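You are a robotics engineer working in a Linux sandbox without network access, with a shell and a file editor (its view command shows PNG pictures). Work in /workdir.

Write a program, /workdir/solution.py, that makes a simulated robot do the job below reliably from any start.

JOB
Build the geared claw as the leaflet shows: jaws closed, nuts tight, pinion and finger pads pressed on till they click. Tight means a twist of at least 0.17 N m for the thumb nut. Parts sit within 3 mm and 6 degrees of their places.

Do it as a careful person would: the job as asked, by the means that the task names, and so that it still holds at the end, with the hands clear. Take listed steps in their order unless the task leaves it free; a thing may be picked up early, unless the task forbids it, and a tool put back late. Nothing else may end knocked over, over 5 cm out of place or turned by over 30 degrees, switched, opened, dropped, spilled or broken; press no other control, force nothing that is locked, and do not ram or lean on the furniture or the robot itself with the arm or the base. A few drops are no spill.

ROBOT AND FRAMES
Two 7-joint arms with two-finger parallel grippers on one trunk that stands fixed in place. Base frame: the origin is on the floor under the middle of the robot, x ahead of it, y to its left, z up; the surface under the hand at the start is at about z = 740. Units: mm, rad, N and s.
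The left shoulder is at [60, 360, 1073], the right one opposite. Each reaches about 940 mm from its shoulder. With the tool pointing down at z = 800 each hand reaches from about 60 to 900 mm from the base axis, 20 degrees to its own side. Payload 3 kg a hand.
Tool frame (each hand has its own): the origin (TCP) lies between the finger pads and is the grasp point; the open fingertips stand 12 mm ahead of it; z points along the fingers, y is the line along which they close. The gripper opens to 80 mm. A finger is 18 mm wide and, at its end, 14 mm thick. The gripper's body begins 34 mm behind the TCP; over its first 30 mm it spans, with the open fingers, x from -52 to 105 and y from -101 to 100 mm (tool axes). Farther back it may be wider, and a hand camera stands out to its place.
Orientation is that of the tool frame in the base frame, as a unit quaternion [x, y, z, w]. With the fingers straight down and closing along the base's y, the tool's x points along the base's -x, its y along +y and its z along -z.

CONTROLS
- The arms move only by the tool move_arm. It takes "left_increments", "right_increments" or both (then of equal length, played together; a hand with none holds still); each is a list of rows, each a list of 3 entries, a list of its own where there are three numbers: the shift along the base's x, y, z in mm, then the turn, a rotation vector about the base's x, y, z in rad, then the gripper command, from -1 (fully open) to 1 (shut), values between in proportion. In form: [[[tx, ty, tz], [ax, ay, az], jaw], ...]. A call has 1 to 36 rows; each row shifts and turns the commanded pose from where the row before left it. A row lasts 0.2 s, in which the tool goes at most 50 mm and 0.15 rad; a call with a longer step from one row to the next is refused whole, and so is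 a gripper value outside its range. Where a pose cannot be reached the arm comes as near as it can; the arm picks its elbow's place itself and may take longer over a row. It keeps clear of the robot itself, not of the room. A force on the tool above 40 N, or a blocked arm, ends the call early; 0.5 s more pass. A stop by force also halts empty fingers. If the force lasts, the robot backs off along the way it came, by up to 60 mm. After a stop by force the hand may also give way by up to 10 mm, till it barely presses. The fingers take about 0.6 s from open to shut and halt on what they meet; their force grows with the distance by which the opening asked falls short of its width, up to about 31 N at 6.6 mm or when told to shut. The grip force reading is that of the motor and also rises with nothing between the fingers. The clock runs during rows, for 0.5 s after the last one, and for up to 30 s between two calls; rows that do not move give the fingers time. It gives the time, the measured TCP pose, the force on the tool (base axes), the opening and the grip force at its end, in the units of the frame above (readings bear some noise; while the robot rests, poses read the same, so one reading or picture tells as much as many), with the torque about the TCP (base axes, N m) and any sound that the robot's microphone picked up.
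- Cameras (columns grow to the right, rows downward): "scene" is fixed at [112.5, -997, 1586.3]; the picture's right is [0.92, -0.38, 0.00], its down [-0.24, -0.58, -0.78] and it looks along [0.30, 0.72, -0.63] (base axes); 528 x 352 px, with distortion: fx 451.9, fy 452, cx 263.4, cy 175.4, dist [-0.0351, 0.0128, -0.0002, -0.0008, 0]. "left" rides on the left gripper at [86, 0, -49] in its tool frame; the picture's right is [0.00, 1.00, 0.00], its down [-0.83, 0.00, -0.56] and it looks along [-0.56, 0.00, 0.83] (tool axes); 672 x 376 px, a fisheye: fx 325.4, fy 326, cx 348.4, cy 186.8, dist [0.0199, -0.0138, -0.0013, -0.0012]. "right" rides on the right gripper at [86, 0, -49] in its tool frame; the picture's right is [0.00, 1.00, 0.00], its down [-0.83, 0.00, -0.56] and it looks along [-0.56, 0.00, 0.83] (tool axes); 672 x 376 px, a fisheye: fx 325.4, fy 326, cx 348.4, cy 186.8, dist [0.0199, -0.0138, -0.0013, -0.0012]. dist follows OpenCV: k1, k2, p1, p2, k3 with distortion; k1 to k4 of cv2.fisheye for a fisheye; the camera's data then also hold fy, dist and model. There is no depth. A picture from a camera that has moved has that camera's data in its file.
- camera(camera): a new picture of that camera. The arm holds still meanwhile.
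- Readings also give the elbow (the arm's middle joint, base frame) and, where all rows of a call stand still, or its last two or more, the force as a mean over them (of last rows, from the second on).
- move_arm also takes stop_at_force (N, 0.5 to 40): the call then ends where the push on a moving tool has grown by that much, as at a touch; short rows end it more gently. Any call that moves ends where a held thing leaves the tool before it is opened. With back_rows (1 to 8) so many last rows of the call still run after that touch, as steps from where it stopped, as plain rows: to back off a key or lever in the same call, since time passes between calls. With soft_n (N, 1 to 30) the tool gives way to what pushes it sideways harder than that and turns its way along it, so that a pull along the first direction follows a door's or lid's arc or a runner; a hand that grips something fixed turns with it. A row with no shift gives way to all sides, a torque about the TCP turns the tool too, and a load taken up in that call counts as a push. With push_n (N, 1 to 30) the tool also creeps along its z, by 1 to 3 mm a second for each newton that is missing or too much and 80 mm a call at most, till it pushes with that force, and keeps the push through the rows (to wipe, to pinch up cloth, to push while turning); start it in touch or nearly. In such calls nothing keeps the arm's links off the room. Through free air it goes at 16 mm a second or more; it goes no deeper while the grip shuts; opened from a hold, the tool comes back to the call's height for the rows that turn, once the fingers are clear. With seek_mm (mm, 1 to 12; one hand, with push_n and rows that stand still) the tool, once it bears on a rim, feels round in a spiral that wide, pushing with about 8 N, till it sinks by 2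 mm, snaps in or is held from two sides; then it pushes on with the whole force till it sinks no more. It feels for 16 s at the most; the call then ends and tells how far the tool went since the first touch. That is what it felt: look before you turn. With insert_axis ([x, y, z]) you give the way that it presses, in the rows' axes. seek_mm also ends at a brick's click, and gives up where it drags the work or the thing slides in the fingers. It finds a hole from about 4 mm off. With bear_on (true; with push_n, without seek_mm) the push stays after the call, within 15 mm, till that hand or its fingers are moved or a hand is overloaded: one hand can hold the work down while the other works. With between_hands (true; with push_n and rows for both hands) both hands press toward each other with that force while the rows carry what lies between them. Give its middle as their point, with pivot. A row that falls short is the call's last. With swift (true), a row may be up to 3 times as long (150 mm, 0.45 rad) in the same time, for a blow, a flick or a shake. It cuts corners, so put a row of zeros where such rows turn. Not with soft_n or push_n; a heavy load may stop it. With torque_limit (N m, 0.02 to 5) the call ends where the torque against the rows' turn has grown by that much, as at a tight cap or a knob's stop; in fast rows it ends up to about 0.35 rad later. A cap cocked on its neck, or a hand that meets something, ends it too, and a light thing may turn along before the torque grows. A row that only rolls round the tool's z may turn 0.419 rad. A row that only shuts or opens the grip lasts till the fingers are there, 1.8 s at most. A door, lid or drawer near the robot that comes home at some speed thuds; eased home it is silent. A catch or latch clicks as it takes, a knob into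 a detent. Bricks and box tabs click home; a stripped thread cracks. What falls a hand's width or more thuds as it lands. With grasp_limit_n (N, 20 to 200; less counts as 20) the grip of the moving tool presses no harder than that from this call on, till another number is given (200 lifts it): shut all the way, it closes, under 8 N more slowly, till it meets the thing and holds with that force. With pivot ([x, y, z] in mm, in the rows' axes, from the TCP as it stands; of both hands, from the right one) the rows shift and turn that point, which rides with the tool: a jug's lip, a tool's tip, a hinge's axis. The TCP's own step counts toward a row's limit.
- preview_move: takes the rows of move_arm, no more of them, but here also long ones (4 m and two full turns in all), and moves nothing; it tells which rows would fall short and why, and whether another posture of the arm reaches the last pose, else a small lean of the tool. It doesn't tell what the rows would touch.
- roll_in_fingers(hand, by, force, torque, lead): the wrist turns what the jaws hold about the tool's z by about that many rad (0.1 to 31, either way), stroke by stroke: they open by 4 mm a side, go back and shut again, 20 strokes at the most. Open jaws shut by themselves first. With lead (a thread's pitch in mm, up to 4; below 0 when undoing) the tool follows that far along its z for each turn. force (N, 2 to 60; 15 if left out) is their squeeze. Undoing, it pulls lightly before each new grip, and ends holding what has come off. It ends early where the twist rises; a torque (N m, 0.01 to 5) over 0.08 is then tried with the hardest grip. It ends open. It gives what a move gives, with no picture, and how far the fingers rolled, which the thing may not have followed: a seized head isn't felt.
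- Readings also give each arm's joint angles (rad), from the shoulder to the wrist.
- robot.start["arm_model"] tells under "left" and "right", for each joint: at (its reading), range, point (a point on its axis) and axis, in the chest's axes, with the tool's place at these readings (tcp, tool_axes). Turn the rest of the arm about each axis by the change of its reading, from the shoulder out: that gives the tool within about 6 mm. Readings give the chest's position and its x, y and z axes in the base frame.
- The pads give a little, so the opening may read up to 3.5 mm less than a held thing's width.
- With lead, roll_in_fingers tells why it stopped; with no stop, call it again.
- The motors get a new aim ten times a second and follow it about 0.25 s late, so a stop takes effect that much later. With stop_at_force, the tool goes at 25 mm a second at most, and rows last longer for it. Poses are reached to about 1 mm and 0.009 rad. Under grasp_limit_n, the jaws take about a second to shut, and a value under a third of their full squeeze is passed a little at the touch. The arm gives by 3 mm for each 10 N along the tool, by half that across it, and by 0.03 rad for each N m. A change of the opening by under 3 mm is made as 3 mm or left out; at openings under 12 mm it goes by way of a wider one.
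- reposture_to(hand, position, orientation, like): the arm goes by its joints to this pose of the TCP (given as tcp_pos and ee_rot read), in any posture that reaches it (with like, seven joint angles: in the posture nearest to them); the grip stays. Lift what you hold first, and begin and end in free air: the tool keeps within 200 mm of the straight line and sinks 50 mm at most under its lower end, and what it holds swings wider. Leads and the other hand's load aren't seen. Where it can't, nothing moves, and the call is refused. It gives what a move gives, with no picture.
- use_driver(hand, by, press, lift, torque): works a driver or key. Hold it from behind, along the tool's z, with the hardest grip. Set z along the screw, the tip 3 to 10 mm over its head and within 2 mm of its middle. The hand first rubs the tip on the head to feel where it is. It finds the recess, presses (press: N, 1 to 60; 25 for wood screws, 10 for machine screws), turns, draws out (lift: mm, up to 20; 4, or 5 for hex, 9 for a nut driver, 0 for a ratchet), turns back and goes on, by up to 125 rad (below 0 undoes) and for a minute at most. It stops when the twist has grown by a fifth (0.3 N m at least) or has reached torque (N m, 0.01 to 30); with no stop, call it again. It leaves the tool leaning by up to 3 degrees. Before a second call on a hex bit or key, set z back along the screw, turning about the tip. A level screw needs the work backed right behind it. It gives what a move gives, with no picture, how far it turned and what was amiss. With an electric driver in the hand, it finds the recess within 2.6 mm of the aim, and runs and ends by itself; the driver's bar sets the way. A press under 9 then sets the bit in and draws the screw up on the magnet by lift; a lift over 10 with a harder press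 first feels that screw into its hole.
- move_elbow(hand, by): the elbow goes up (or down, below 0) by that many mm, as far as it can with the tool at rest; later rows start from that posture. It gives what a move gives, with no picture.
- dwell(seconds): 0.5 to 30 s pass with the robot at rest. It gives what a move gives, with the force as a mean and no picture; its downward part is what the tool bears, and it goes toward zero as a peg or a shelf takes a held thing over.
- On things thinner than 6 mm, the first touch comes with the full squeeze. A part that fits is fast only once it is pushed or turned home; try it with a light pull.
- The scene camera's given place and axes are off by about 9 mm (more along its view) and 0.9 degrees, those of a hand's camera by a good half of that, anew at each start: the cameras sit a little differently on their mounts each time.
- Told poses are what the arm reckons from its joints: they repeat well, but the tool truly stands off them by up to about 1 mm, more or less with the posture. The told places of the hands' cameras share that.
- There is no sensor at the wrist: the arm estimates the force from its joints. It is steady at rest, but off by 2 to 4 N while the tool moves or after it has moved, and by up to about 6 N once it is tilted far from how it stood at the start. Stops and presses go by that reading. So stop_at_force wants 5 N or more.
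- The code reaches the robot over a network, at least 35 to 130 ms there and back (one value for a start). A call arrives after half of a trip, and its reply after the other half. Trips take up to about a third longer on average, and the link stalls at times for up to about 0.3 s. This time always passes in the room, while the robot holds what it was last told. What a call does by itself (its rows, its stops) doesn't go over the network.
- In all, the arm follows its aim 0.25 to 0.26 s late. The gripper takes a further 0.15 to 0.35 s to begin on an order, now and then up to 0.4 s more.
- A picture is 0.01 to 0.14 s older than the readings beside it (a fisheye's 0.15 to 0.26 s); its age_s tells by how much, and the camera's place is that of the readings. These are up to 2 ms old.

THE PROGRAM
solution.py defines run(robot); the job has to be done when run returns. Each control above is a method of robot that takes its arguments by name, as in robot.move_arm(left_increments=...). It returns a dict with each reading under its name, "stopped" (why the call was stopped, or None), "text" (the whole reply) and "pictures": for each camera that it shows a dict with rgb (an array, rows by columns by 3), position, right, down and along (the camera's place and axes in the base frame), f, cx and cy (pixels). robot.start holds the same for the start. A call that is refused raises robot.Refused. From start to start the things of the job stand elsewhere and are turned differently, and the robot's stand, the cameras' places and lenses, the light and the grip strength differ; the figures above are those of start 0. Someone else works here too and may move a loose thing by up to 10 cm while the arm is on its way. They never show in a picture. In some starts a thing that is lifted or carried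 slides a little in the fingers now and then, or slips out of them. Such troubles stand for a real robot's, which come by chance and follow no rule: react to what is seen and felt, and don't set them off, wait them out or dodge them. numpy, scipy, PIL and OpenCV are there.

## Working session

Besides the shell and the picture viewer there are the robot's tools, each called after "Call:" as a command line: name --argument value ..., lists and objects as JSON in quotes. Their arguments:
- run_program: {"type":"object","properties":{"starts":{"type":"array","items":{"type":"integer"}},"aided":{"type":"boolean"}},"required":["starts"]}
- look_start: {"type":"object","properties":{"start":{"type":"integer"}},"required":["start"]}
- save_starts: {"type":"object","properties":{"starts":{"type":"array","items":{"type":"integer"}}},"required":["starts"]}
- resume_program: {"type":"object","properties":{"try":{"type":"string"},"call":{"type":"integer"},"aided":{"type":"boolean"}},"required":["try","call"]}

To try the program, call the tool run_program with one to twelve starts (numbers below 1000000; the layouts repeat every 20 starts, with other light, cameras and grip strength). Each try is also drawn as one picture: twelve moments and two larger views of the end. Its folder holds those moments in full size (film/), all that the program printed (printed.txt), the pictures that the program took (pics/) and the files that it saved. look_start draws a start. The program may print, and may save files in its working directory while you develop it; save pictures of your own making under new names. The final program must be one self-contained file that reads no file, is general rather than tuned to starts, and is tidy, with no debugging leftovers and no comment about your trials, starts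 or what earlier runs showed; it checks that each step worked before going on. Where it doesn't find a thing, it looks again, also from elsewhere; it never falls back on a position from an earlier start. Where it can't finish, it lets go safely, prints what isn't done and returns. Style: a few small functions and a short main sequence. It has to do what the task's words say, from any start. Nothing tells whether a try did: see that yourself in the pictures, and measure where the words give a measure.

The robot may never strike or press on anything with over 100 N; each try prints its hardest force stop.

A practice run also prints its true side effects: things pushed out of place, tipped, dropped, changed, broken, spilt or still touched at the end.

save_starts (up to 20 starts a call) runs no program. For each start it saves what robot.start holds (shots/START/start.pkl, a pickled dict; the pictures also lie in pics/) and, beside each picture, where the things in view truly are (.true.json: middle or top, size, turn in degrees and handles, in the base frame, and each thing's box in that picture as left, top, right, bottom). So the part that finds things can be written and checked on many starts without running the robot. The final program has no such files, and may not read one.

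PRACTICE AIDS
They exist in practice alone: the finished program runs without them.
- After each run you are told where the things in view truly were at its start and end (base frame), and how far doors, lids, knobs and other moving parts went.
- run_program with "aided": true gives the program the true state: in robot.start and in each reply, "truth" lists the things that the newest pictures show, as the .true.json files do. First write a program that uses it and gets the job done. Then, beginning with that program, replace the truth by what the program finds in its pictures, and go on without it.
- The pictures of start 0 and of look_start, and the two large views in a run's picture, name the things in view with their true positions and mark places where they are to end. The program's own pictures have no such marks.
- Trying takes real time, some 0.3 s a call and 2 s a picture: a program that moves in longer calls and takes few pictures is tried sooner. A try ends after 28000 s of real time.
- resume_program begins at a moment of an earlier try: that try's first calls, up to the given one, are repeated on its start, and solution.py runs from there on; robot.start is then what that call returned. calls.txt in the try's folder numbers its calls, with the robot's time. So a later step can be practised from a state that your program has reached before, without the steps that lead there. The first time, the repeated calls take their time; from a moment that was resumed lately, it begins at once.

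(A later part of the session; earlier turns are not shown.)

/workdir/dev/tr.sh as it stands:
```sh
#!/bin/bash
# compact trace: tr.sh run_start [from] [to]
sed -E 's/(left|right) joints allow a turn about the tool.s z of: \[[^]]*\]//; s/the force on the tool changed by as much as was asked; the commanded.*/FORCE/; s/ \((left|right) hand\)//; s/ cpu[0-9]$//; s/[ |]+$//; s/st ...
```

```bash
cd /workdir && for s in 198 204 203; do echo "== $s"; W=215 dev/tr.sh 037_start$s | awk '/===== green finger pad/{p=1} p' | awk '/misfit/{q=1} q' | sed 's/,l0.0)/)/g' | cut -c1-215 | tail -32; done; echo; W=215 dev/tr.sh 037_start199 | tail -6; tail -8 runs/037_start199/joints.txt | cut -c1-190
```

```text
== 198
[1294] misfit 1.39
[1307] follow_claw (522.0,30.2,778.1|y-0.0) ser(60.3,19.1,-16.0|y-1.1) red(19.0,23.7,10.0|y-0.1) gre(18.9,-24.2,10.0|y0.2)
[1331] OPENED 29.798474038461443
[1340] follow_claw (521.2,29.7,778.5|y0.1) ser(60.3,19.1,-16.0|y-1.1) red(18.5,24.0,10.0|y-27.2) gre(18.4,-24.3,10.0|y24.6)
[1357] #394 l {'saf': 15} [455.7,65.0,812.2] F [0.6,0.4,0.6] w 0.0
[1369] follow_claw (521.9,29.7,778.5|y0.3) ser(60.3,19.1,-16.0|y-1.1) red(18.2,23.6,10.0|y-6.7) gre(18.6,-24.4,10.0|y6.1)
[1393] follow_claw (522.1,29.5,778.2|y0.3) ser(60.3,19.1,-16.0|y-1.2) red(18.4,23.5,10.0|y-2.4) gre(18.2,-24.0,10.0|y0.2)
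[1418] follow_claw (521.7,29.6,778.1|y0.3) ser(60.3,19.1,-16.0|y-1.2) red(18.4,23.5,10.0|y-1.9) gre(18.2,-24.2,10.0|y0.2)
[1443] follow_claw (521.9,29.8,778.4|y0.2) ser(60.3,19.1,-16.0|y-0.9) red(18.5,23.5,10.0|y-1.3) gre(18.1,-24.3,10.0|y-0.4)
[1443] CENTRE
[1457] follow_claw (521.6,29.5,778.0|y0.2) ser(60.3,19.2,-16.0|y-0.9) red(18.2,23.6,10.0|y-1.3) gre(18.1,-24.4,10.0|y-0.6)
[1471] #434 l {'torque_limit': 0.5} [582.2,55.0,812.5] F [-0.2,-1.3,-1.1] w 12.9
[1475] twist_pinion 8.4
[1485] follow_claw (521.5,29.5,778.0|y0.3) ser(60.3,19.1,-16.0|y-0.9) red(18.4,23.6,10.0|y-10.6) gre(18.0,-24.4,10.0|y7.1)
[1499] #444 l {'torque_limit': 0.5} [582.2,54.4,810.8] F [0.2,-1.6,2.0] w 12.9
[1502] twist_pinion 10.3
[1513] follow_claw (521.7,29.5,778.1|y0.3) ser(60.3,19.1,-16.0|y-0.7) red(18.5,23.7,10.0|y-18.6) gre(18.0,-24.4,10.0|y15.5)
[1513] centre_pinion done cpu13
[1525] follow_claw (521.6,29.7,778.4|y0.3) ser(60.3,19.2,-16.0|y-0.6) red(18.5,23.6,10.0|y-18.6) gre(18.0,-24.3,10.0|y15.5)
[1537] #457 l {'saf': 15} [455.2,64.2,812.3] F [-0.3,0.3,-0.9] w 0.0
[1549] follow_claw (521.8,29.7,778.3|y0.3) ser(60.3,19.1,-16.0|y-0.7) red(18.4,23.6,10.0|y-6.6) gre(18.5,-24.6,10.0|y5.6)
[1573] follow_claw (521.8,29.8,778.4|y0.3) ser(60.3,19.2,-16.0|y-0.7) red(18.4,23.6,10.0|y-2.2) gre(18.3,-24.1,10.0|y0.3)
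[1597] follow_claw (522.0,29.6,778.2|y0.3) ser(60.3,19.2,-16.0|y-0.8) red(18.5,23.5,10.0|y-2.6) gre(18.0,-23.9,10.0|y0.3)
[1621] follow_claw (521.8,29.5,778.2|y0.2) ser(60.3,19.2,-16.0|y-0.8) red(18.4,23.6,10.0|y-2.5) gre(18.0,-24.1,10.0|y-0.1)
[1636] TROUBLE the jaws do not close fully
[1642] cpu 358.281347898 maxrss 279
== 204
[1646] misfit 1.01
[1660] follow_claw (471.6,-20.2,779.0|y-0.1) ser(60.3,19.0,-16.0|y-0.8) red(18.3,23.9,10.0|y-1.1) gre(18.0,-23.9,10.0|y-1.5)
[1672] #474 l {} [404.5,-9.1,812.8] F [-0.1,-1.0,0.2] w 15.8 stopped in row 4: the held thing left the tool; the commanded pose is now the measured one
[1678] OPENED 24.402839733240235
[1686] follow_claw (471.7,-19.6,779.1|y-0.5) ser(60.3,18.9,-16.0|y-0.4) red(18.3,24.1,10.0|y-21.5) gre(18.0,-24.2,10.0|y19.7)
[1707] #485 r {'saf': 15} [405.5,16.3,813.3] F [0.5,-0.1,3.1] w 0.0
[1718] follow_claw (471.3,-19.1,779.1|y-0.1) ser(60.4,19.0,-16.0|y-0.3) red(18.2,23.8,10.0|y-4.8) gre(18.5,-24.2,10.0|y5.8)
[1750] follow_claw (471.4,-20.6,778.9|y0.2) ser(60.3,19.1,-16.0|y-0.6) red(18.3,23.5,10.0|y-2.0) gre(18.0,-24.2,10.0|y-0.7)
[1775] follow_claw (471.7,-20.6,778.6|y0.2) ser(60.3,19.1,-16.0|y-0.7) red(18.4,23.4,10.0|y-2.5) gre(17.9,-24.1,10.0|y-0.5)
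[1802] follow_claw (471.5,-20.8,778.9|y0.1) ser(60.3,19.2,-16.0|y-0.8) red(18.2,23.4,10.0|y-2.1) gre(18.0,-24.1,10.0|y-0.4)
[1829] follow_claw (471.5,-20.6,778.6|y0.2) ser(60.3,19.2,-16.0|y-0.5) red(18.3,23.5,10.0|y-1.6) gre(17.9,-24.1,10.0|y-0.4)
[1855] follow_claw (471.6,-20.7,778.8|y0.2) ser(60.3,19.3,-16.0|y-0.7) red(18.3,23.5,10.0|y-1.1) gre(17.9,-24.1,10.0|y-0.4)
[1863] cpu 283.767356337 maxrss 270
== 203
[1473] misfit 1.04
[1487] follow_claw (671.4,-19.3,778.3|y0.3) ser(60.4,19.3,-16.0|y0.1) red(19.1,23.8,10.0|y-0.2) gre(19.0,-24.0,10.0|y-0.1)
[1510] OPENED 24.887435365391
[1520] follow_claw (671.3,-18.4,778.1|y-0.0) ser(60.4,19.3,-16.0|y0.3) red(18.7,24.3,10.0|y-20.2) gre(18.6,-24.1,10.0|y17.5)
[1537] #428 l {'saf': 15} [604.7,16.1,812.0] F [2.2,2.4,-0.3] w 0.0
[1551] follow_claw (671.4,-19.2,778.0|y0.2) ser(60.4,19.3,-16.0|y0.3) red(18.5,23.9,10.0|y-3.5) gre(18.9,-24.5,10.0|y7.5)
[1582] follow_claw (671.3,-18.5,778.2|y0.2) ser(60.4,19.3,-16.0|y0.4) red(18.4,23.5,10.0|y-0.5) gre(19.0,-24.0,10.0|y0.3)
[1582] CENTRE
[1596] follow_claw (671.2,-18.9,778.2|y0.2) ser(60.4,19.2,-16.0|y0.1) red(18.2,23.7,10.0|y-0.6) gre(18.6,-24.1,10.0|y0.5)
[1616] #452 l {'torque_limit': 0.5} [731.9,6.9,812.6] F [1.7,0.7,0.4] w 13.2
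[1620] twist_pinion -8.4
[1633] follow_claw (671.0,-18.8,778.0|y0.1) ser(60.4,19.2,-16.0|y0.6) red(18.3,23.7,10.0|y-1.9) gre(18.5,-24.2,10.0|y0.3)
[1646] #462 l {'torque_limit': 0.5} [731.6,5.6,811.1] F [2.8,1.3,0.9] w 12.8
[1650] twist_pinion -3.8
[1662] follow_claw (671.1,-18.5,778.2|y0.1) ser(60.5,19.2,-16.0|y1.3) red(18.3,23.6,10.0|y-1.9) gre(18.5,-24.2,10.0|y0.4)
[1662] centre_pinion done cpu14
[1678] follow_claw (671.3,-18.6,778.3|y0.1) ser(60.5,19.2,-16.0|y1.3) red(18.5,23.6,10.0|y-2.0) gre(18.8,-24.1,10.0|y0.5)
[1708] follow_claw (670.9,-18.2,778.5|y0.2) ser(60.5,19.2,-16.0|y0.9) red(18.3,23.8,10.0|y0.3) gre(18.8,-23.7,10.0|y0.4)
[1716] cpu 394.401893195 maxrss 265

[1057] misfit 0.56
[1070] follow_claw (470.1,-20.0,777.9|y-0.7,l0.0) ser(60.7,19.1,-16.0|y-1.4,l0.0) red(18.1,24.2,10.0|y0.7,l0.0) gre(17.9,-24.0,10.0|y-0.2,l0.0)
[1082] #285 l {} [403.2,-10.9,810.7] F [-1.8,1.2,-0.9] w 4.6 stopped in row 3: the held thing left the tool; the commanded pose is now the measured one
[1083] #286 l {} [402.0,-2.6,811.1] F [-1.2,-0.2,-1.8] w 4.0 stopped in row 3: the held thing left the tool; the commanded pose is now the measured one
[1083] TROUBLE the left hand was stopped: stopped in row 3: the held thing left the tool; the commanded pose is now the measured one
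[1090] cpu 203.623863022 maxrss 256
281 1069.9 move_arm l [432.7, -15.8, 865.1] [0.541, 0.293, 0.241, 2.293, -0.133, 0.571, 0.623] [194.1, 257.1, 1352.1] 79.9 [-0.4, 0.9, -2.8]
283 1078.2 move_arm l [402.4, -10.4, 836.6] [0.372, 0.332, 0.422, 2.37, -0.286, 0.494, -0.536] [209.8, 265.1, 1346.8] 13.9 [-0.7, 0.5, -0.8]
284 1080.6 move_arm l [403.1, -10.8, 810.6] [0.403, 0.4, 0.375, 2.363, -0.351, 0.424, -0.497] [226.1, 256.0, 1334.0] 13.9 [-1.7, 1.0, -0.9]
285 1081.8 move_arm l [403.2, -10.9, 810.7] [0.403, 0.4, 0.377, 2.361, -0.351, 0.424, -0.497] [226.1, 256.0, 1334.0] 4.6 [-1.8, 1.2, -0.9]
286 1082.6 move_arm l [402.0, -2.6, 811.1] [0.37, 0.387, 0.396, 2.386, -0.365, 0.415, -0.588] [226.0, 262.2, 1337.0] 4.0 [-1.2, -0.2, -1.8]
287 1084.4 move_arm r [430.3, -439.9, 1250.3] [0.171, -0.581, -0.274, 2.149, -0.15, 1.557, -0.059] [-42.1, -400.0, 1381.2] 32.3 [-0.7, 0.2, 1.3]
288 1086.0 move_arm l [401.7, -2.7, 864.1] [0.295, 0.25, 0.496, 2.402, -0.22, 0.532, -0.693] [189.9, 279.0, 1360.9] 4.0 [-1.0, 0.3, -5.4]
289 1090.2 move_arm l [430.2, 440.0, 1250.2] [-0.276, -0.555, 0.047, 2.152, 0.021, 1.539, -0.236] [-32.1, 330.0, 1384.9] 4.0 [-1.0, 0.3, -4.4]
```

```bash
cd /workdir; ls; ls src dev runs | head -120; wc -l src/*.py; diff <(cat dev/src_036/*.py) <(cat src/*.py)
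```

```text
dev
pics
runs
shots
solution.py
src
start0
v
dev:
ba0.py
build.sh
cal0L.npy
cal0R.npy
cals.pkl
cand.py
d1.py
d2.py
drops.py
e1.py
e2.py
e3.py
e4.py
e5.py
e6.py
ed.py
final_036.py
inject.py
inject2.py
inject3.py
inject4.py
lib0.py
m1.py
m2.py
m3.py
mot.py
noisy.py
off.py
pics.py
pinch.py
plans.py
raw.py
reco.py
src_036
stuck.py
tip.py
tipped.pkl
tr.sh
trace.py
util.py

runs:
009_start22
009_start23
009_start24
009_start25
009_start28
009_start29
009_start30
009_start31
009_start32
009_start34
009_start38
009_start39
014_start0
014_start1
014_start3
014_start6
014_start7
015_start0
015_start10
015_start11
015_start14
015_start18
015_start2
015_start3
015_start4
015_start9
016_start42
016_start43
016_start44
016_start49
016_start50
016_start54
017_start42
017_start43
017_start49
017_start50
017_start54
017_start58
017_start68
017_start79
018_start60
018_start61
018_start65
018_start66
018_start67
018_start71
018_start72
018_start73
019_start75
019_start76
019_start77
019_start80
019_start81
019_start85
019_start86
019_start87
020_start93
020_start95
020_start96
020_start97
021_start102
021_start103
021_start104
021_start108
021_start109
021_start110
021_start111
021_start112
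022_start100
022_start105
022_start114
022_start118
022_start119
022_start130
022_start131
022_start132
023_start114
  260 src/s1_shapes.py
  306 src/s2_vision.py
  180 src/s3_motion.py
  309 src/s4_bench.py
  193 src/s5_plan.py
  423 src/s6_job.py
 1671 total
1576c1576
< def push_jaw(bench):
---
> def push_jaw(bench, radius):
1579c1579
<     hand, tips = tip_pose(bench, (x + BOLT_X + PIN_X) / 2, y + 30)
---
>     hand, tips = tip_pose(bench, (x + BOLT_X + PIN_X) / 2, y + radius + 22)
1583c1583
<         end = pose(bench.base[:3, 1] * (BOLT_Y - PIN_Y - y - 3)) @ tips
---
>         end = pose(bench.base[:3, 1] * (BOLT_Y - PIN_Y - y - 4.5)) @ tips
1588c1588
< def pinch_tips(bench, swing):
---
> def pinch_tips(bench, radius, swing):
1590c1590
<     span = 2 * (BOLT_Y - PIN_Y) + (16.4 if "red finger pad" in bench.mounted else 4.4)
---
>     span = 2 * (BOLT_Y - PIN_Y + radius)
1601a1602
>     radius = 8.2 if "red finger pad" in bench.mounted else 2.2    # of the pads, or of the bare pins
1610c1611
<                 push_jaw(bench)
---
>                 push_jaw(bench, radius)
1612c1613
<                 pinch_tips(bench, swing)
---
>                 pinch_tips(bench, radius, swing)
1615a1617,1643
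> def twist_pinion(bench, where, degrees):
>     """Turns the pinion on its shaft by the hub."""
>     hand, tips = tip_pose(bench, *(inverse(bench.base) @ where)[:2, 3])
>     hand.opening = 14 + PLAY
>     bench.travel(hand, raised(tips, 25))
>     if hand.lower(tips) < 2:
>         hand.grip(12)
>         hand.play(hand.path([hand.tool @ pose(axes=turn("z", -degrees))], swing=1.5), torque_limit=0.5)
>         hand.grip(14 + PLAY)
>     hand.move(bench.over(hand.tool), step=20)
> 
> 
> def centre_pinion(bench):
>     """Brings the pinion to the middle of the play that its teeth have in those of the closed jaw."""
>     part = bench.mounted["pinion"]
>     for _ in range(3):
>         with suppress(Trouble):
>             views, others = look_at_claw(bench, part.middle), bench.around(part.middle, part)
>             ways = (fit(PINION, part.where @ pose(axes=turn("z", yaw)), views, (1, 1, 0.5, 0, 0, 3), others)
>                     for yaw in range(-15, 15, 5))
>             where = max(ways, key=lambda way: match(PINION, way, views, others))
>             off = wrap(heading((inverse(bench.base) @ where)[:, 0]), PINIONS.period)
>             if abs(off) < 3:
>                 return
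>             twist_pinion(bench, where, -off)
> 
> 
1622a1651,1652
>     if close_jaws(bench):
>         centre_pinion(bench)
```

```bash
cd /workdir; cat src/s6_job.py
```

```text
# ---------------------------------------------------------------- handling

def reach_for(bench, part, plan, views):
    """Brings the open fingers round a part, aiming by a last look at it."""
    hand, shape = plan.hand, part.kind.shape
    hand.opening = plan.width + PLAY
    bench.travel(hand, raised(part.where @ plan.hold, 32))
    view, others = hand.look(), bench.around(part.middle, part)
    alike = [earlier for earlier in views[:1] if earlier.lens is hand.lens]
    part.where = fit(shape, part.where, [view] + alike, (1.5, 1.5, 0.4, 0, 0, 2 * bool(part.kind.period)), others)
    if match(shape, part.where, [view], others) < 0.2:
        raise Trouble(f"the {part.kind.name} has moved")
    hand.move(raised(part.where @ plan.hold, 26), step=4)
    if hand.lower(part.where @ plan.hold, 4.0) > 1.8:
        hand.balked.append(hand.tool)
        raise Trouble(f"the fingers do not get down beside the {part.kind.name}")


def lift(bench, hand):
    """Lifts the load clear. On a bolt it is first set straight, or it would jam and take the base along."""
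    part, held = hand.load
    where, way = hand.tool @ held, [hand.tool]
    if np.hypot(*(where - part.seat)[:2, 3]) < 5 and 1.5 < lean(where) < 15:
        rise = (part.kind.shape.skin[:, :2] @ where[2, :2]).max()
        way.append(pose(where[:3, 3] + rise * UP, turn("z", heading(where[:, 0]))) @ inverse(held))
    hand.move(*way[1:], bench.over(way[-1]), step=10)


def pick_up(bench, part, plan):
    hand = plan.hand
    x, _, z = (inverse(hand.tool) @ part.where @ plan.hold)[:3, 3]
    hand.grip(0)
    if not -4 < hand.width - plan.width < 2:
        raise Trouble(f"the grip on the {part.kind.name} is not right")
    hand.load, hand.bite = (part, pose([x, 0, z]) @ inverse(plan.hold)), hand.width
    lift(bench, hand)


def check_load(bench, hand, view):
    """Sees how the part lies in the fingers, along which it may have slid and between which it may have turned."""
    part, held = hand.load
    shape, pads = part.kind.shape, view.tool @ pose([0, 0, 8])
    others = bench.around(view.tool[:3, 3], part)
    ways = [pads @ nudge([0, 0, z, 0, tilt, 0]) @ pose([0, 0, -8]) @ held
            for z, tilt in grid((0, 1.5, -1.5, 3, -3, 4.5), (0, -4, 4, -8, 8, -12, 12, -17, 17))]
    start = max(ways, key=lambda way: match(shape, way, [view], others))
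    slid = fit(shape, start, [view], (0.3, 0.3, 2, 0.5, 3, 0.5), others, pads)
    steady = fit(shape, ways[0], [view], (0.7, 0.2, 0.3, 0, 0.5, 0.3), others, pads)
    quality, part.where = max((match(shape, slid, [view], others) - 0.08, slid),
                              (match(shape, steady, [view], others), steady), key=lambda entry: entry[0])
    hand.load = part, inverse(view.tool) @ part.where
    if quality < 0.12:
        raise Trouble(f"the {part.kind.name} does not lie in the fingers as it should")


def let_go(bench, hand):
    if hand.load:
        hand.load[0].where = hand.tool @ hand.load[1]
    hand.load = None
    if hand.opening < hand.width - 0.5:
        hand.grip(min(80, hand.width + PLAY + 1))
    hand.move(bench.over(hand.tool), step=20)


def set_down(bench, hand, target):
    bench.travel(hand, raised(target @ inverse(hand.load[1]), 45))
    if hand.lower(target @ inverse(hand.load[1]), 4.0) > 12:
        raise Trouble("something lies in the way")
    let_go(bench, hand)


def put_away(bench, hand):
    """Sets what the hand holds down on a free spot, or failing that on whatever is below."""
    lift(bench, hand)
    tried = [hand.tool]
    for target in parking(bench, hand, hand.load[0], inverse(hand.load[1]), hand.width):
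        if hand.load and len(tried) < 4 and all(np.linalg.norm((target - other)[:2, 3]) > 30 for other in tried):
            tried.append(target)
            with suppress(Trouble):
                return set_down(bench, hand, target)
    if hand.load:
        hand.lower(raised(hand.tool, bench.level(TABLE_Z) - hand.tool[2, 3]), 5)


def recover(bench):
    """Frees both hands."""
    for hand in bench.hands:
        with suppress(Trouble):
            if hand.load:
                put_away(bench, hand)
        with suppress(Trouble):
            let_go(bench, hand)


# ---------------------------------------------------------------- the job

def slide_on(hand, goal):
    """Lowers the held part onto its seat; where it catches, pushes a little and then feels round for the hole."""
    if hand.lower(raised(goal, -1)) < 3:
        return
    for urge in [dict(push_n=8)] + 3 * [dict(push_n=12, seek_mm=4)]:
        hand.stay(6, **urge)
        left = hand.tool[2, 3] - goal[2, 3]
        if left < 4.5:
            return
    raise Trouble(f"it stays {left:.0f} mm above its seat")


def press_on(hand, goal):
    """Presses a push fit in, harder and harder, feeling round if it does not enter; tells if it clicked."""
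    clicks = hand.clicks
    hand.lower(goal)
    for force in (16, 22, 25, 28, 30):
        *aside, height = (hand.tool - goal)[:3, 3]
        if hand.clicks > clicks or (height < 3.5 and np.hypot(*aside) > 5):
            break
        if force == 16 or height < 3.5:
            hand.stay(10, push_n=force)
            continue
        if np.hypot(*aside) > 3:
            hand.move(raised(hand.tool, 3), raised(goal, height + 3), step=3)
        hand.stay(3, push_n=force, seek_mm=4)
    if hand.clicks <= clicks and np.linalg.norm((hand.tool - goal)[:3, 3]) > 4:
        raise Trouble("it does not go on")
    return hand.clicks > clicks


def tighten(hand):
    for _ in range(6):
        hand.act("roll_in_fingers", hand=hand.side, by=31, lead=1, torque=0.3, force=15)
        if "torque asked for" in hand.reply["text"]:
            return
    raise Trouble("it does not get tight")


def screw_on(hand, goal):
    """Starts a nut on its thread and turns it until it is tight, which it tells."""
    slide_on(hand, raised(goal, 7))
    part, held = hand.load
    part.where, hand.load, hand.opening = goal @ held, None, hand.width + PLAY
    tighten(hand)
    return True


@dataclass
class Step:
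    name: str
    kind: Kind
    place: tuple           # on the base, or on the carrier
    entry: float           # how far above its seat it is still clear of everything
    fasten: object         # brings it onto its seat from there, and tells if it is known to be fast
    carrier: str = ""
    yaw: object = lambda red: 0    # its turn on the base, given that of the red jaw


AJAR = 2.0    # the jaws go on this far open, so that one tip does not land on the other
STEPS = (
    Step("servo", SERVOS, (60.9, 18.95, -16), 16, slide_on),
    Step("left spacer", SPACERS, (BOLT_X, BOLT_Y, 0), 39, slide_on),
    Step("right spacer", SPACERS, (BOLT_X, -BOLT_Y, 0), 39, slide_on),
    Step("red jaw", RED_JAWS, (BOLT_X, BOLT_Y, 10), 29, slide_on, yaw=lambda red: -AJAR),
    Step("green jaw", GREEN_JAWS, (BOLT_X, -BOLT_Y, 10), 29, slide_on, yaw=lambda red: max(-red, AJAR / 2)),
    Step("bridge", BRIDGES, (BOLT_X, 0, 20), 19, slide_on),
    Step("left thumb nut", NUTS, (BOLT_X, BOLT_Y, 26), 13, screw_on),
    Step("right thumb nut", NUTS, (BOLT_X, -BOLT_Y, 26), 13, screw_on),
    Step("pinion", PINIONS, (0, 5.3, 26), 10, press_on, "servo", yaw=lambda red: -4 / 3 * red),
    Step("red finger pad", PADS, (PIN_X, -PIN_Y, 9.5), 9, press_on, "red jaw"),
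    Step("green finger pad", PADS, (PIN_X, PIN_Y, 9.5), 9, press_on, "green jaw"),
)


def swing_of(bench, name):
    """By how much a mounted part is turned against the base."""
    return heading((inverse(bench.base) @ bench.mounted[name].where)[:, 0])


def seat_of(bench, step):
    carrier = bench.mounted[step.carrier].where if step.carrier else bench.base
    yaw = heading(bench.base[:, 0]) + step.yaw(swing_of(bench, "red jaw") if "red jaw" in bench.mounted else 0)
    return pose(apply(carrier, step.place), turn("z", yaw))


def follow_claw(bench, views):
    """Updates the base, which has play in its holder, and the servo and jaws, which have play on it."""
    before, others, sideways = bench.base, bench.around(bench.base[:3, 3])[2:], np.arange(-8, 8.1, 0.5)
    _, shoved = search(BASE, "orange", [before], views, grid(sideways, sideways, [0]), others)[0]
    near, far = (fit(BASE, start, views, (1.5, 1.5, 0.5, 0, 0, 1), others, reaches=(5, 3, 2))
                 for start in (before, shoved))
    bench.base = far if match(BASE, far, views, others) > match(BASE, near, views, others) + 0.05 else near
    for part in bench.mounted.values():
        part.where = bench.base @ inverse(before) @ part.where
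    for name in {"servo", "red jaw", "green jaw"} & set(bench.mounted):
        part = bench.mounted[name]
        shape, others = part.kind.shape, bench.around(part.middle, part)
        if name != "servo":
            ways = [(abs(yaw), part.where @ pose(axes=turn("z", yaw))) for yaw in np.arange(-45, 46, 1.5)]
            _, part.where = max(ways, key=lambda way: match(shape, way[1], views, others) - way[0] / 1000)
        part.where = fit(shape, part.where, views, (0.2, 0.2, 0, 0, 0, 1.5), others, part.where)
    for step in STEPS:
        if step.carrier and step.name in bench.mounted:
            bench.mounted[step.name].where = seat_of(bench, step)


def put_on(bench, step, plan):
    """Carries the held part over its seat, aims by what the camera sees there, and fastens it."""
    hand = plan.hand
    spin = inverse(hand.load[0].seat) @ plan.target
    bench.travel(hand, raised(plan.target @ inverse(hand.load[1]), step.entry + 12))
    view = hand.look()
    check_load(bench, hand, view)
    follow_claw(bench, [view])
    part, held = hand.load
    goal = seat_of(bench, step) @ spin @ inverse(held)
    off_axis = step.fasten is not slide_on and np.hypot(*held[:2, 3]) > 2
    if lean(goal) < 175 or off_axis or not bench.relief(0, part).clears(goal, plan.width, -0.5):
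        raise Trouble("it has slid too far in the fingers")
    hand.move(raised(goal, step.entry + 4), step=4)
    if step.fasten(hand, goal):
        bench.mounted[step.name] = part
    elif np.hypot(*held[:2, 3]) > 10:
        check_load(bench, hand, hand.look())
        if lean(part.where) > 10:
            raise Trouble("it has caught and turned in the fingers")
    let_go(bench, hand)


def misfit(bench, step, part, views):
    """How far a part is from its seat, in mm, with every two degrees of lean or turn counting as one."""
    seat, shape, others = seat_of(bench, step), part.kind.shape, bench.around(part.middle, part)
    found = []
    for lift in np.arange(0, step.entry + 2, 2):
        where = fit(shape, raised(seat, lift), views, (1, 1, 1, 2, 2, 3 * bool(part.kind.period)), others)
        found.append((match(shape, where, views, others) - 0.003 * lift, where))
    quality, where = max(found, key=lambda entry: entry[0])
    off = inverse(seat) @ where
    return max(np.linalg.norm(off[:3, 3]), lean(off) / 2, abs(heading(off[:, 0])) / 2) if quality > 0.25 else np.inf


def look_at_claw(bench, point):
    """Two close views of a point of the claw, if possible by the hand that is there."""
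    for hand in sorted(bench.hands, key=lambda hand: hand is not bench.busy):
        views = [view_from(bench, hand, tool) for tool in close_stands(bench, hand, point)[:2]]
        if len(views) == 2:
            follow_claw(bench, views)
            return views
    raise Trouble("the claw cannot be seen")


def bring_to_seat(bench, step, part, failures):
    """Takes a part to its seat, by way of the board if it has to be gripped anew; gives views of it there."""
    for regrips in range(5):
        views, part.seat = examine(bench, part), seat_of(bench, step)
        off = np.linalg.norm((part.where - part.seat)[:3, 3])
        if off < 3 and step.kind is not NUTS:
            follow_claw(bench, views)
            if misfit(bench, step, part, views) < 2.2:
                return views
        plan = make_plan(bench, part, failures + regrips // 3)
        reach_for(bench, part, plan, views)
        if not plan.seats:
            pick_up(bench, part, plan)
            set_down(bench, plan.hand, plan.target)
            continue
        if off < 5 and step.kind is NUTS:
            tighten(plan.hand)
            let_go(bench, plan.hand)
        else:
            pick_up(bench, part, plan)
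            put_on(bench, step, plan)
        return look_at_claw(bench, part.middle + 8 * UP)
    raise Trouble("the part does not come upright")


def attempt(bench, step, failures):
    if not bench.loose(step.kind):
        raise Trouble("the part was not found")
    part = min(bench.loose(step.kind), key=lambda part: np.linalg.norm(part.middle - seat_of(bench, step)[:3, 3]))
    views = bring_to_seat(bench, step, part, failures)
    if misfit(bench, step, part, views) > 2.2 and step.name not in bench.mounted:
        raise Trouble("it does not sit right")
    part.where, bench.mounted[step.name] = seat_of(bench, step), part


TRIES = 8


def mount(bench, step):
    for failures in range(TRIES):
        try:
            return attempt(bench, step, failures)
        except Trouble as trouble:
            print(f"{step.name}: {trouble}")
            recover(bench)
            if step.name in bench.mounted:
                return
            with suppress(Trouble):
                survey(bench, look_again(bench, failures))
    raise Trouble(f"the {step.name} could not be fitted")


def press_down(bench, part):
    top = part.where[:3, 3] + (part.kind.shape.skin[:, 2].max() + 12) * UP
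    hand, tips = easiest(bench, [pose(top, attitude(heading(bench.base[:, 0]) + yaw)) for yaw in (90, -90)])
    hand.opening = 0.0
    bench.travel(hand, raised(tips, 15))
    hand.lower(tips)
    hand.stay(10, push_n=26)
    hand.move(bench.over(tips), step=20)


def press_home(bench):
    """Presses on the push fits while one has not clicked or has popped out; tells if all are home."""
    pressed = [bench.mounted[step.name] for step in STEPS if step.fasten is press_on and step.name in bench.mounted]
    for part in pressed[::-1] * 2:
        if bench.clicks() < len(pressed):
            with suppress(Trouble):
                press_down(bench, part)
    return bench.clicks() >= len(pressed)


def tip_pose(bench, x, y):
    """The hand and pose that put the fingertips, closing across the jaws, at the height of their pins."""
    return easiest(bench, [bench.base @ pose([x, y, 33.5], attitude(yaw)) for yaw in (0, 180)])


def push_jaw(bench, radius):
    """Pushes the red jaw nearly shut from outside; the gears take the green one along."""
    x, y, _ = apply(inverse(bench.base) @ bench.mounted["red jaw"].where, [PIN_X, -PIN_Y, 0])
    hand, tips = tip_pose(bench, (x + BOLT_X + PIN_X) / 2, y + radius + 22)
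    hand.opening = 0.0
    bench.travel(hand, raised(tips, 25))
    if hand.lower(tips) < 3:
        end = pose(bench.base[:3, 1] * (BOLT_Y - PIN_Y - y - 4.5)) @ tips
        hand.play(hand.path([end], 4), stop_at_force=15)
    hand.move(bench.over(hand.tool), step=20)


def pinch_tips(bench, radius, swing):
    """Draws the jaws' tips together by their pins or pads."""
    span = 2 * (BOLT_Y - PIN_Y + radius)
    hand, tips = tip_pose(bench, BOLT_X + PIN_X, 0)
    hand.opening = span + 14 + 3.2 * swing
    bench.travel(hand, raised(tips, 25))
    if hand.lower(tips) < 3:
        hand.grip(span)
        hand.grip(span + 14)
    hand.move(bench.over(tips), step=20)


def close_jaws(bench):
    """Closes the jaws if they have swung open; tells if they are closed."""
    radius = 8.2 if "red finger pad" in bench.mounted else 2.2    # of the pads, or of the bare pins
    for tolerance in (1.0, 1.3, 1.6, 2.0, 2.0):
        with suppress(Trouble):
            look_at_claw(bench, apply(bench.base, [BOLT_X + PIN_X / 2, 0, 25]))
            red, green = swing_of(bench, "red jaw"), swing_of(bench, "green jaw")
            swing = max(abs(red), abs(green))
            if max(swing, green - red) < tolerance:
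                return True
            if swing > 9.5:
                push_jaw(bench, radius)
            else:
                pinch_tips(bench, radius, swing)
    return False


def twist_pinion(bench, where, degrees):
    """Turns the pinion on its shaft by the hub."""
    hand, tips = tip_pose(bench, *(inverse(bench.base) @ where)[:2, 3])
    hand.opening = 14 + PLAY
    bench.travel(hand, raised(tips, 25))
    if hand.lower(tips) < 2:
        hand.grip(12)
        hand.play(hand.path([hand.tool @ pose(axes=turn("z", -degrees))], swing=1.5), torque_limit=0.5)
        hand.grip(14 + PLAY)
    hand.move(bench.over(hand.tool), step=20)


def centre_pinion(bench):
    """Brings the pinion to the middle of the play that its teeth have in those of the closed jaw."""
    part = bench.mounted["pinion"]
    for _ in range(3):
        with suppress(Trouble):
            views, others = look_at_claw(bench, part.middle), bench.around(part.middle, part)
            ways = (fit(PINION, part.where @ pose(axes=turn("z", yaw)), views, (1, 1, 0.5, 0, 0, 3), others)
                    for yaw in range(-15, 15, 5))
            where = max(ways, key=lambda way: match(PINION, way, views, others))
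            off = wrap(heading((inverse(bench.base) @ where)[:, 0]), PINIONS.period)
            if abs(off) < 3:
                return
            twist_pinion(bench, where, -off)


def build(bench):
    take_stock(bench)
    for step in STEPS:
        if step.kind in (BRIDGES, PINIONS):
            close_jaws(bench)
        mount(bench, step)
        press_home(bench)
    if close_jaws(bench):
        centre_pinion(bench)
    if not close_jaws(bench):
        raise Trouble("the jaws do not close fully")
    if not press_home(bench):
        raise Trouble("a push fit has not clicked home")


def run(robot):
    bench = Bench(robot)
    try:
        build(bench)
        print("The claw is built.")
    except Trouble as trouble:
        missing = [step.name for step in STEPS if step.name not in bench.mounted]
        print(f"Not finished: {trouble}. Not fitted: {', '.join(missing) or 'nothing'}.")
        if bench.base is not None:
            recover(bench)
    for hand in bench.hands:
        with suppress(Trouble):
            bench.park(hand)
```

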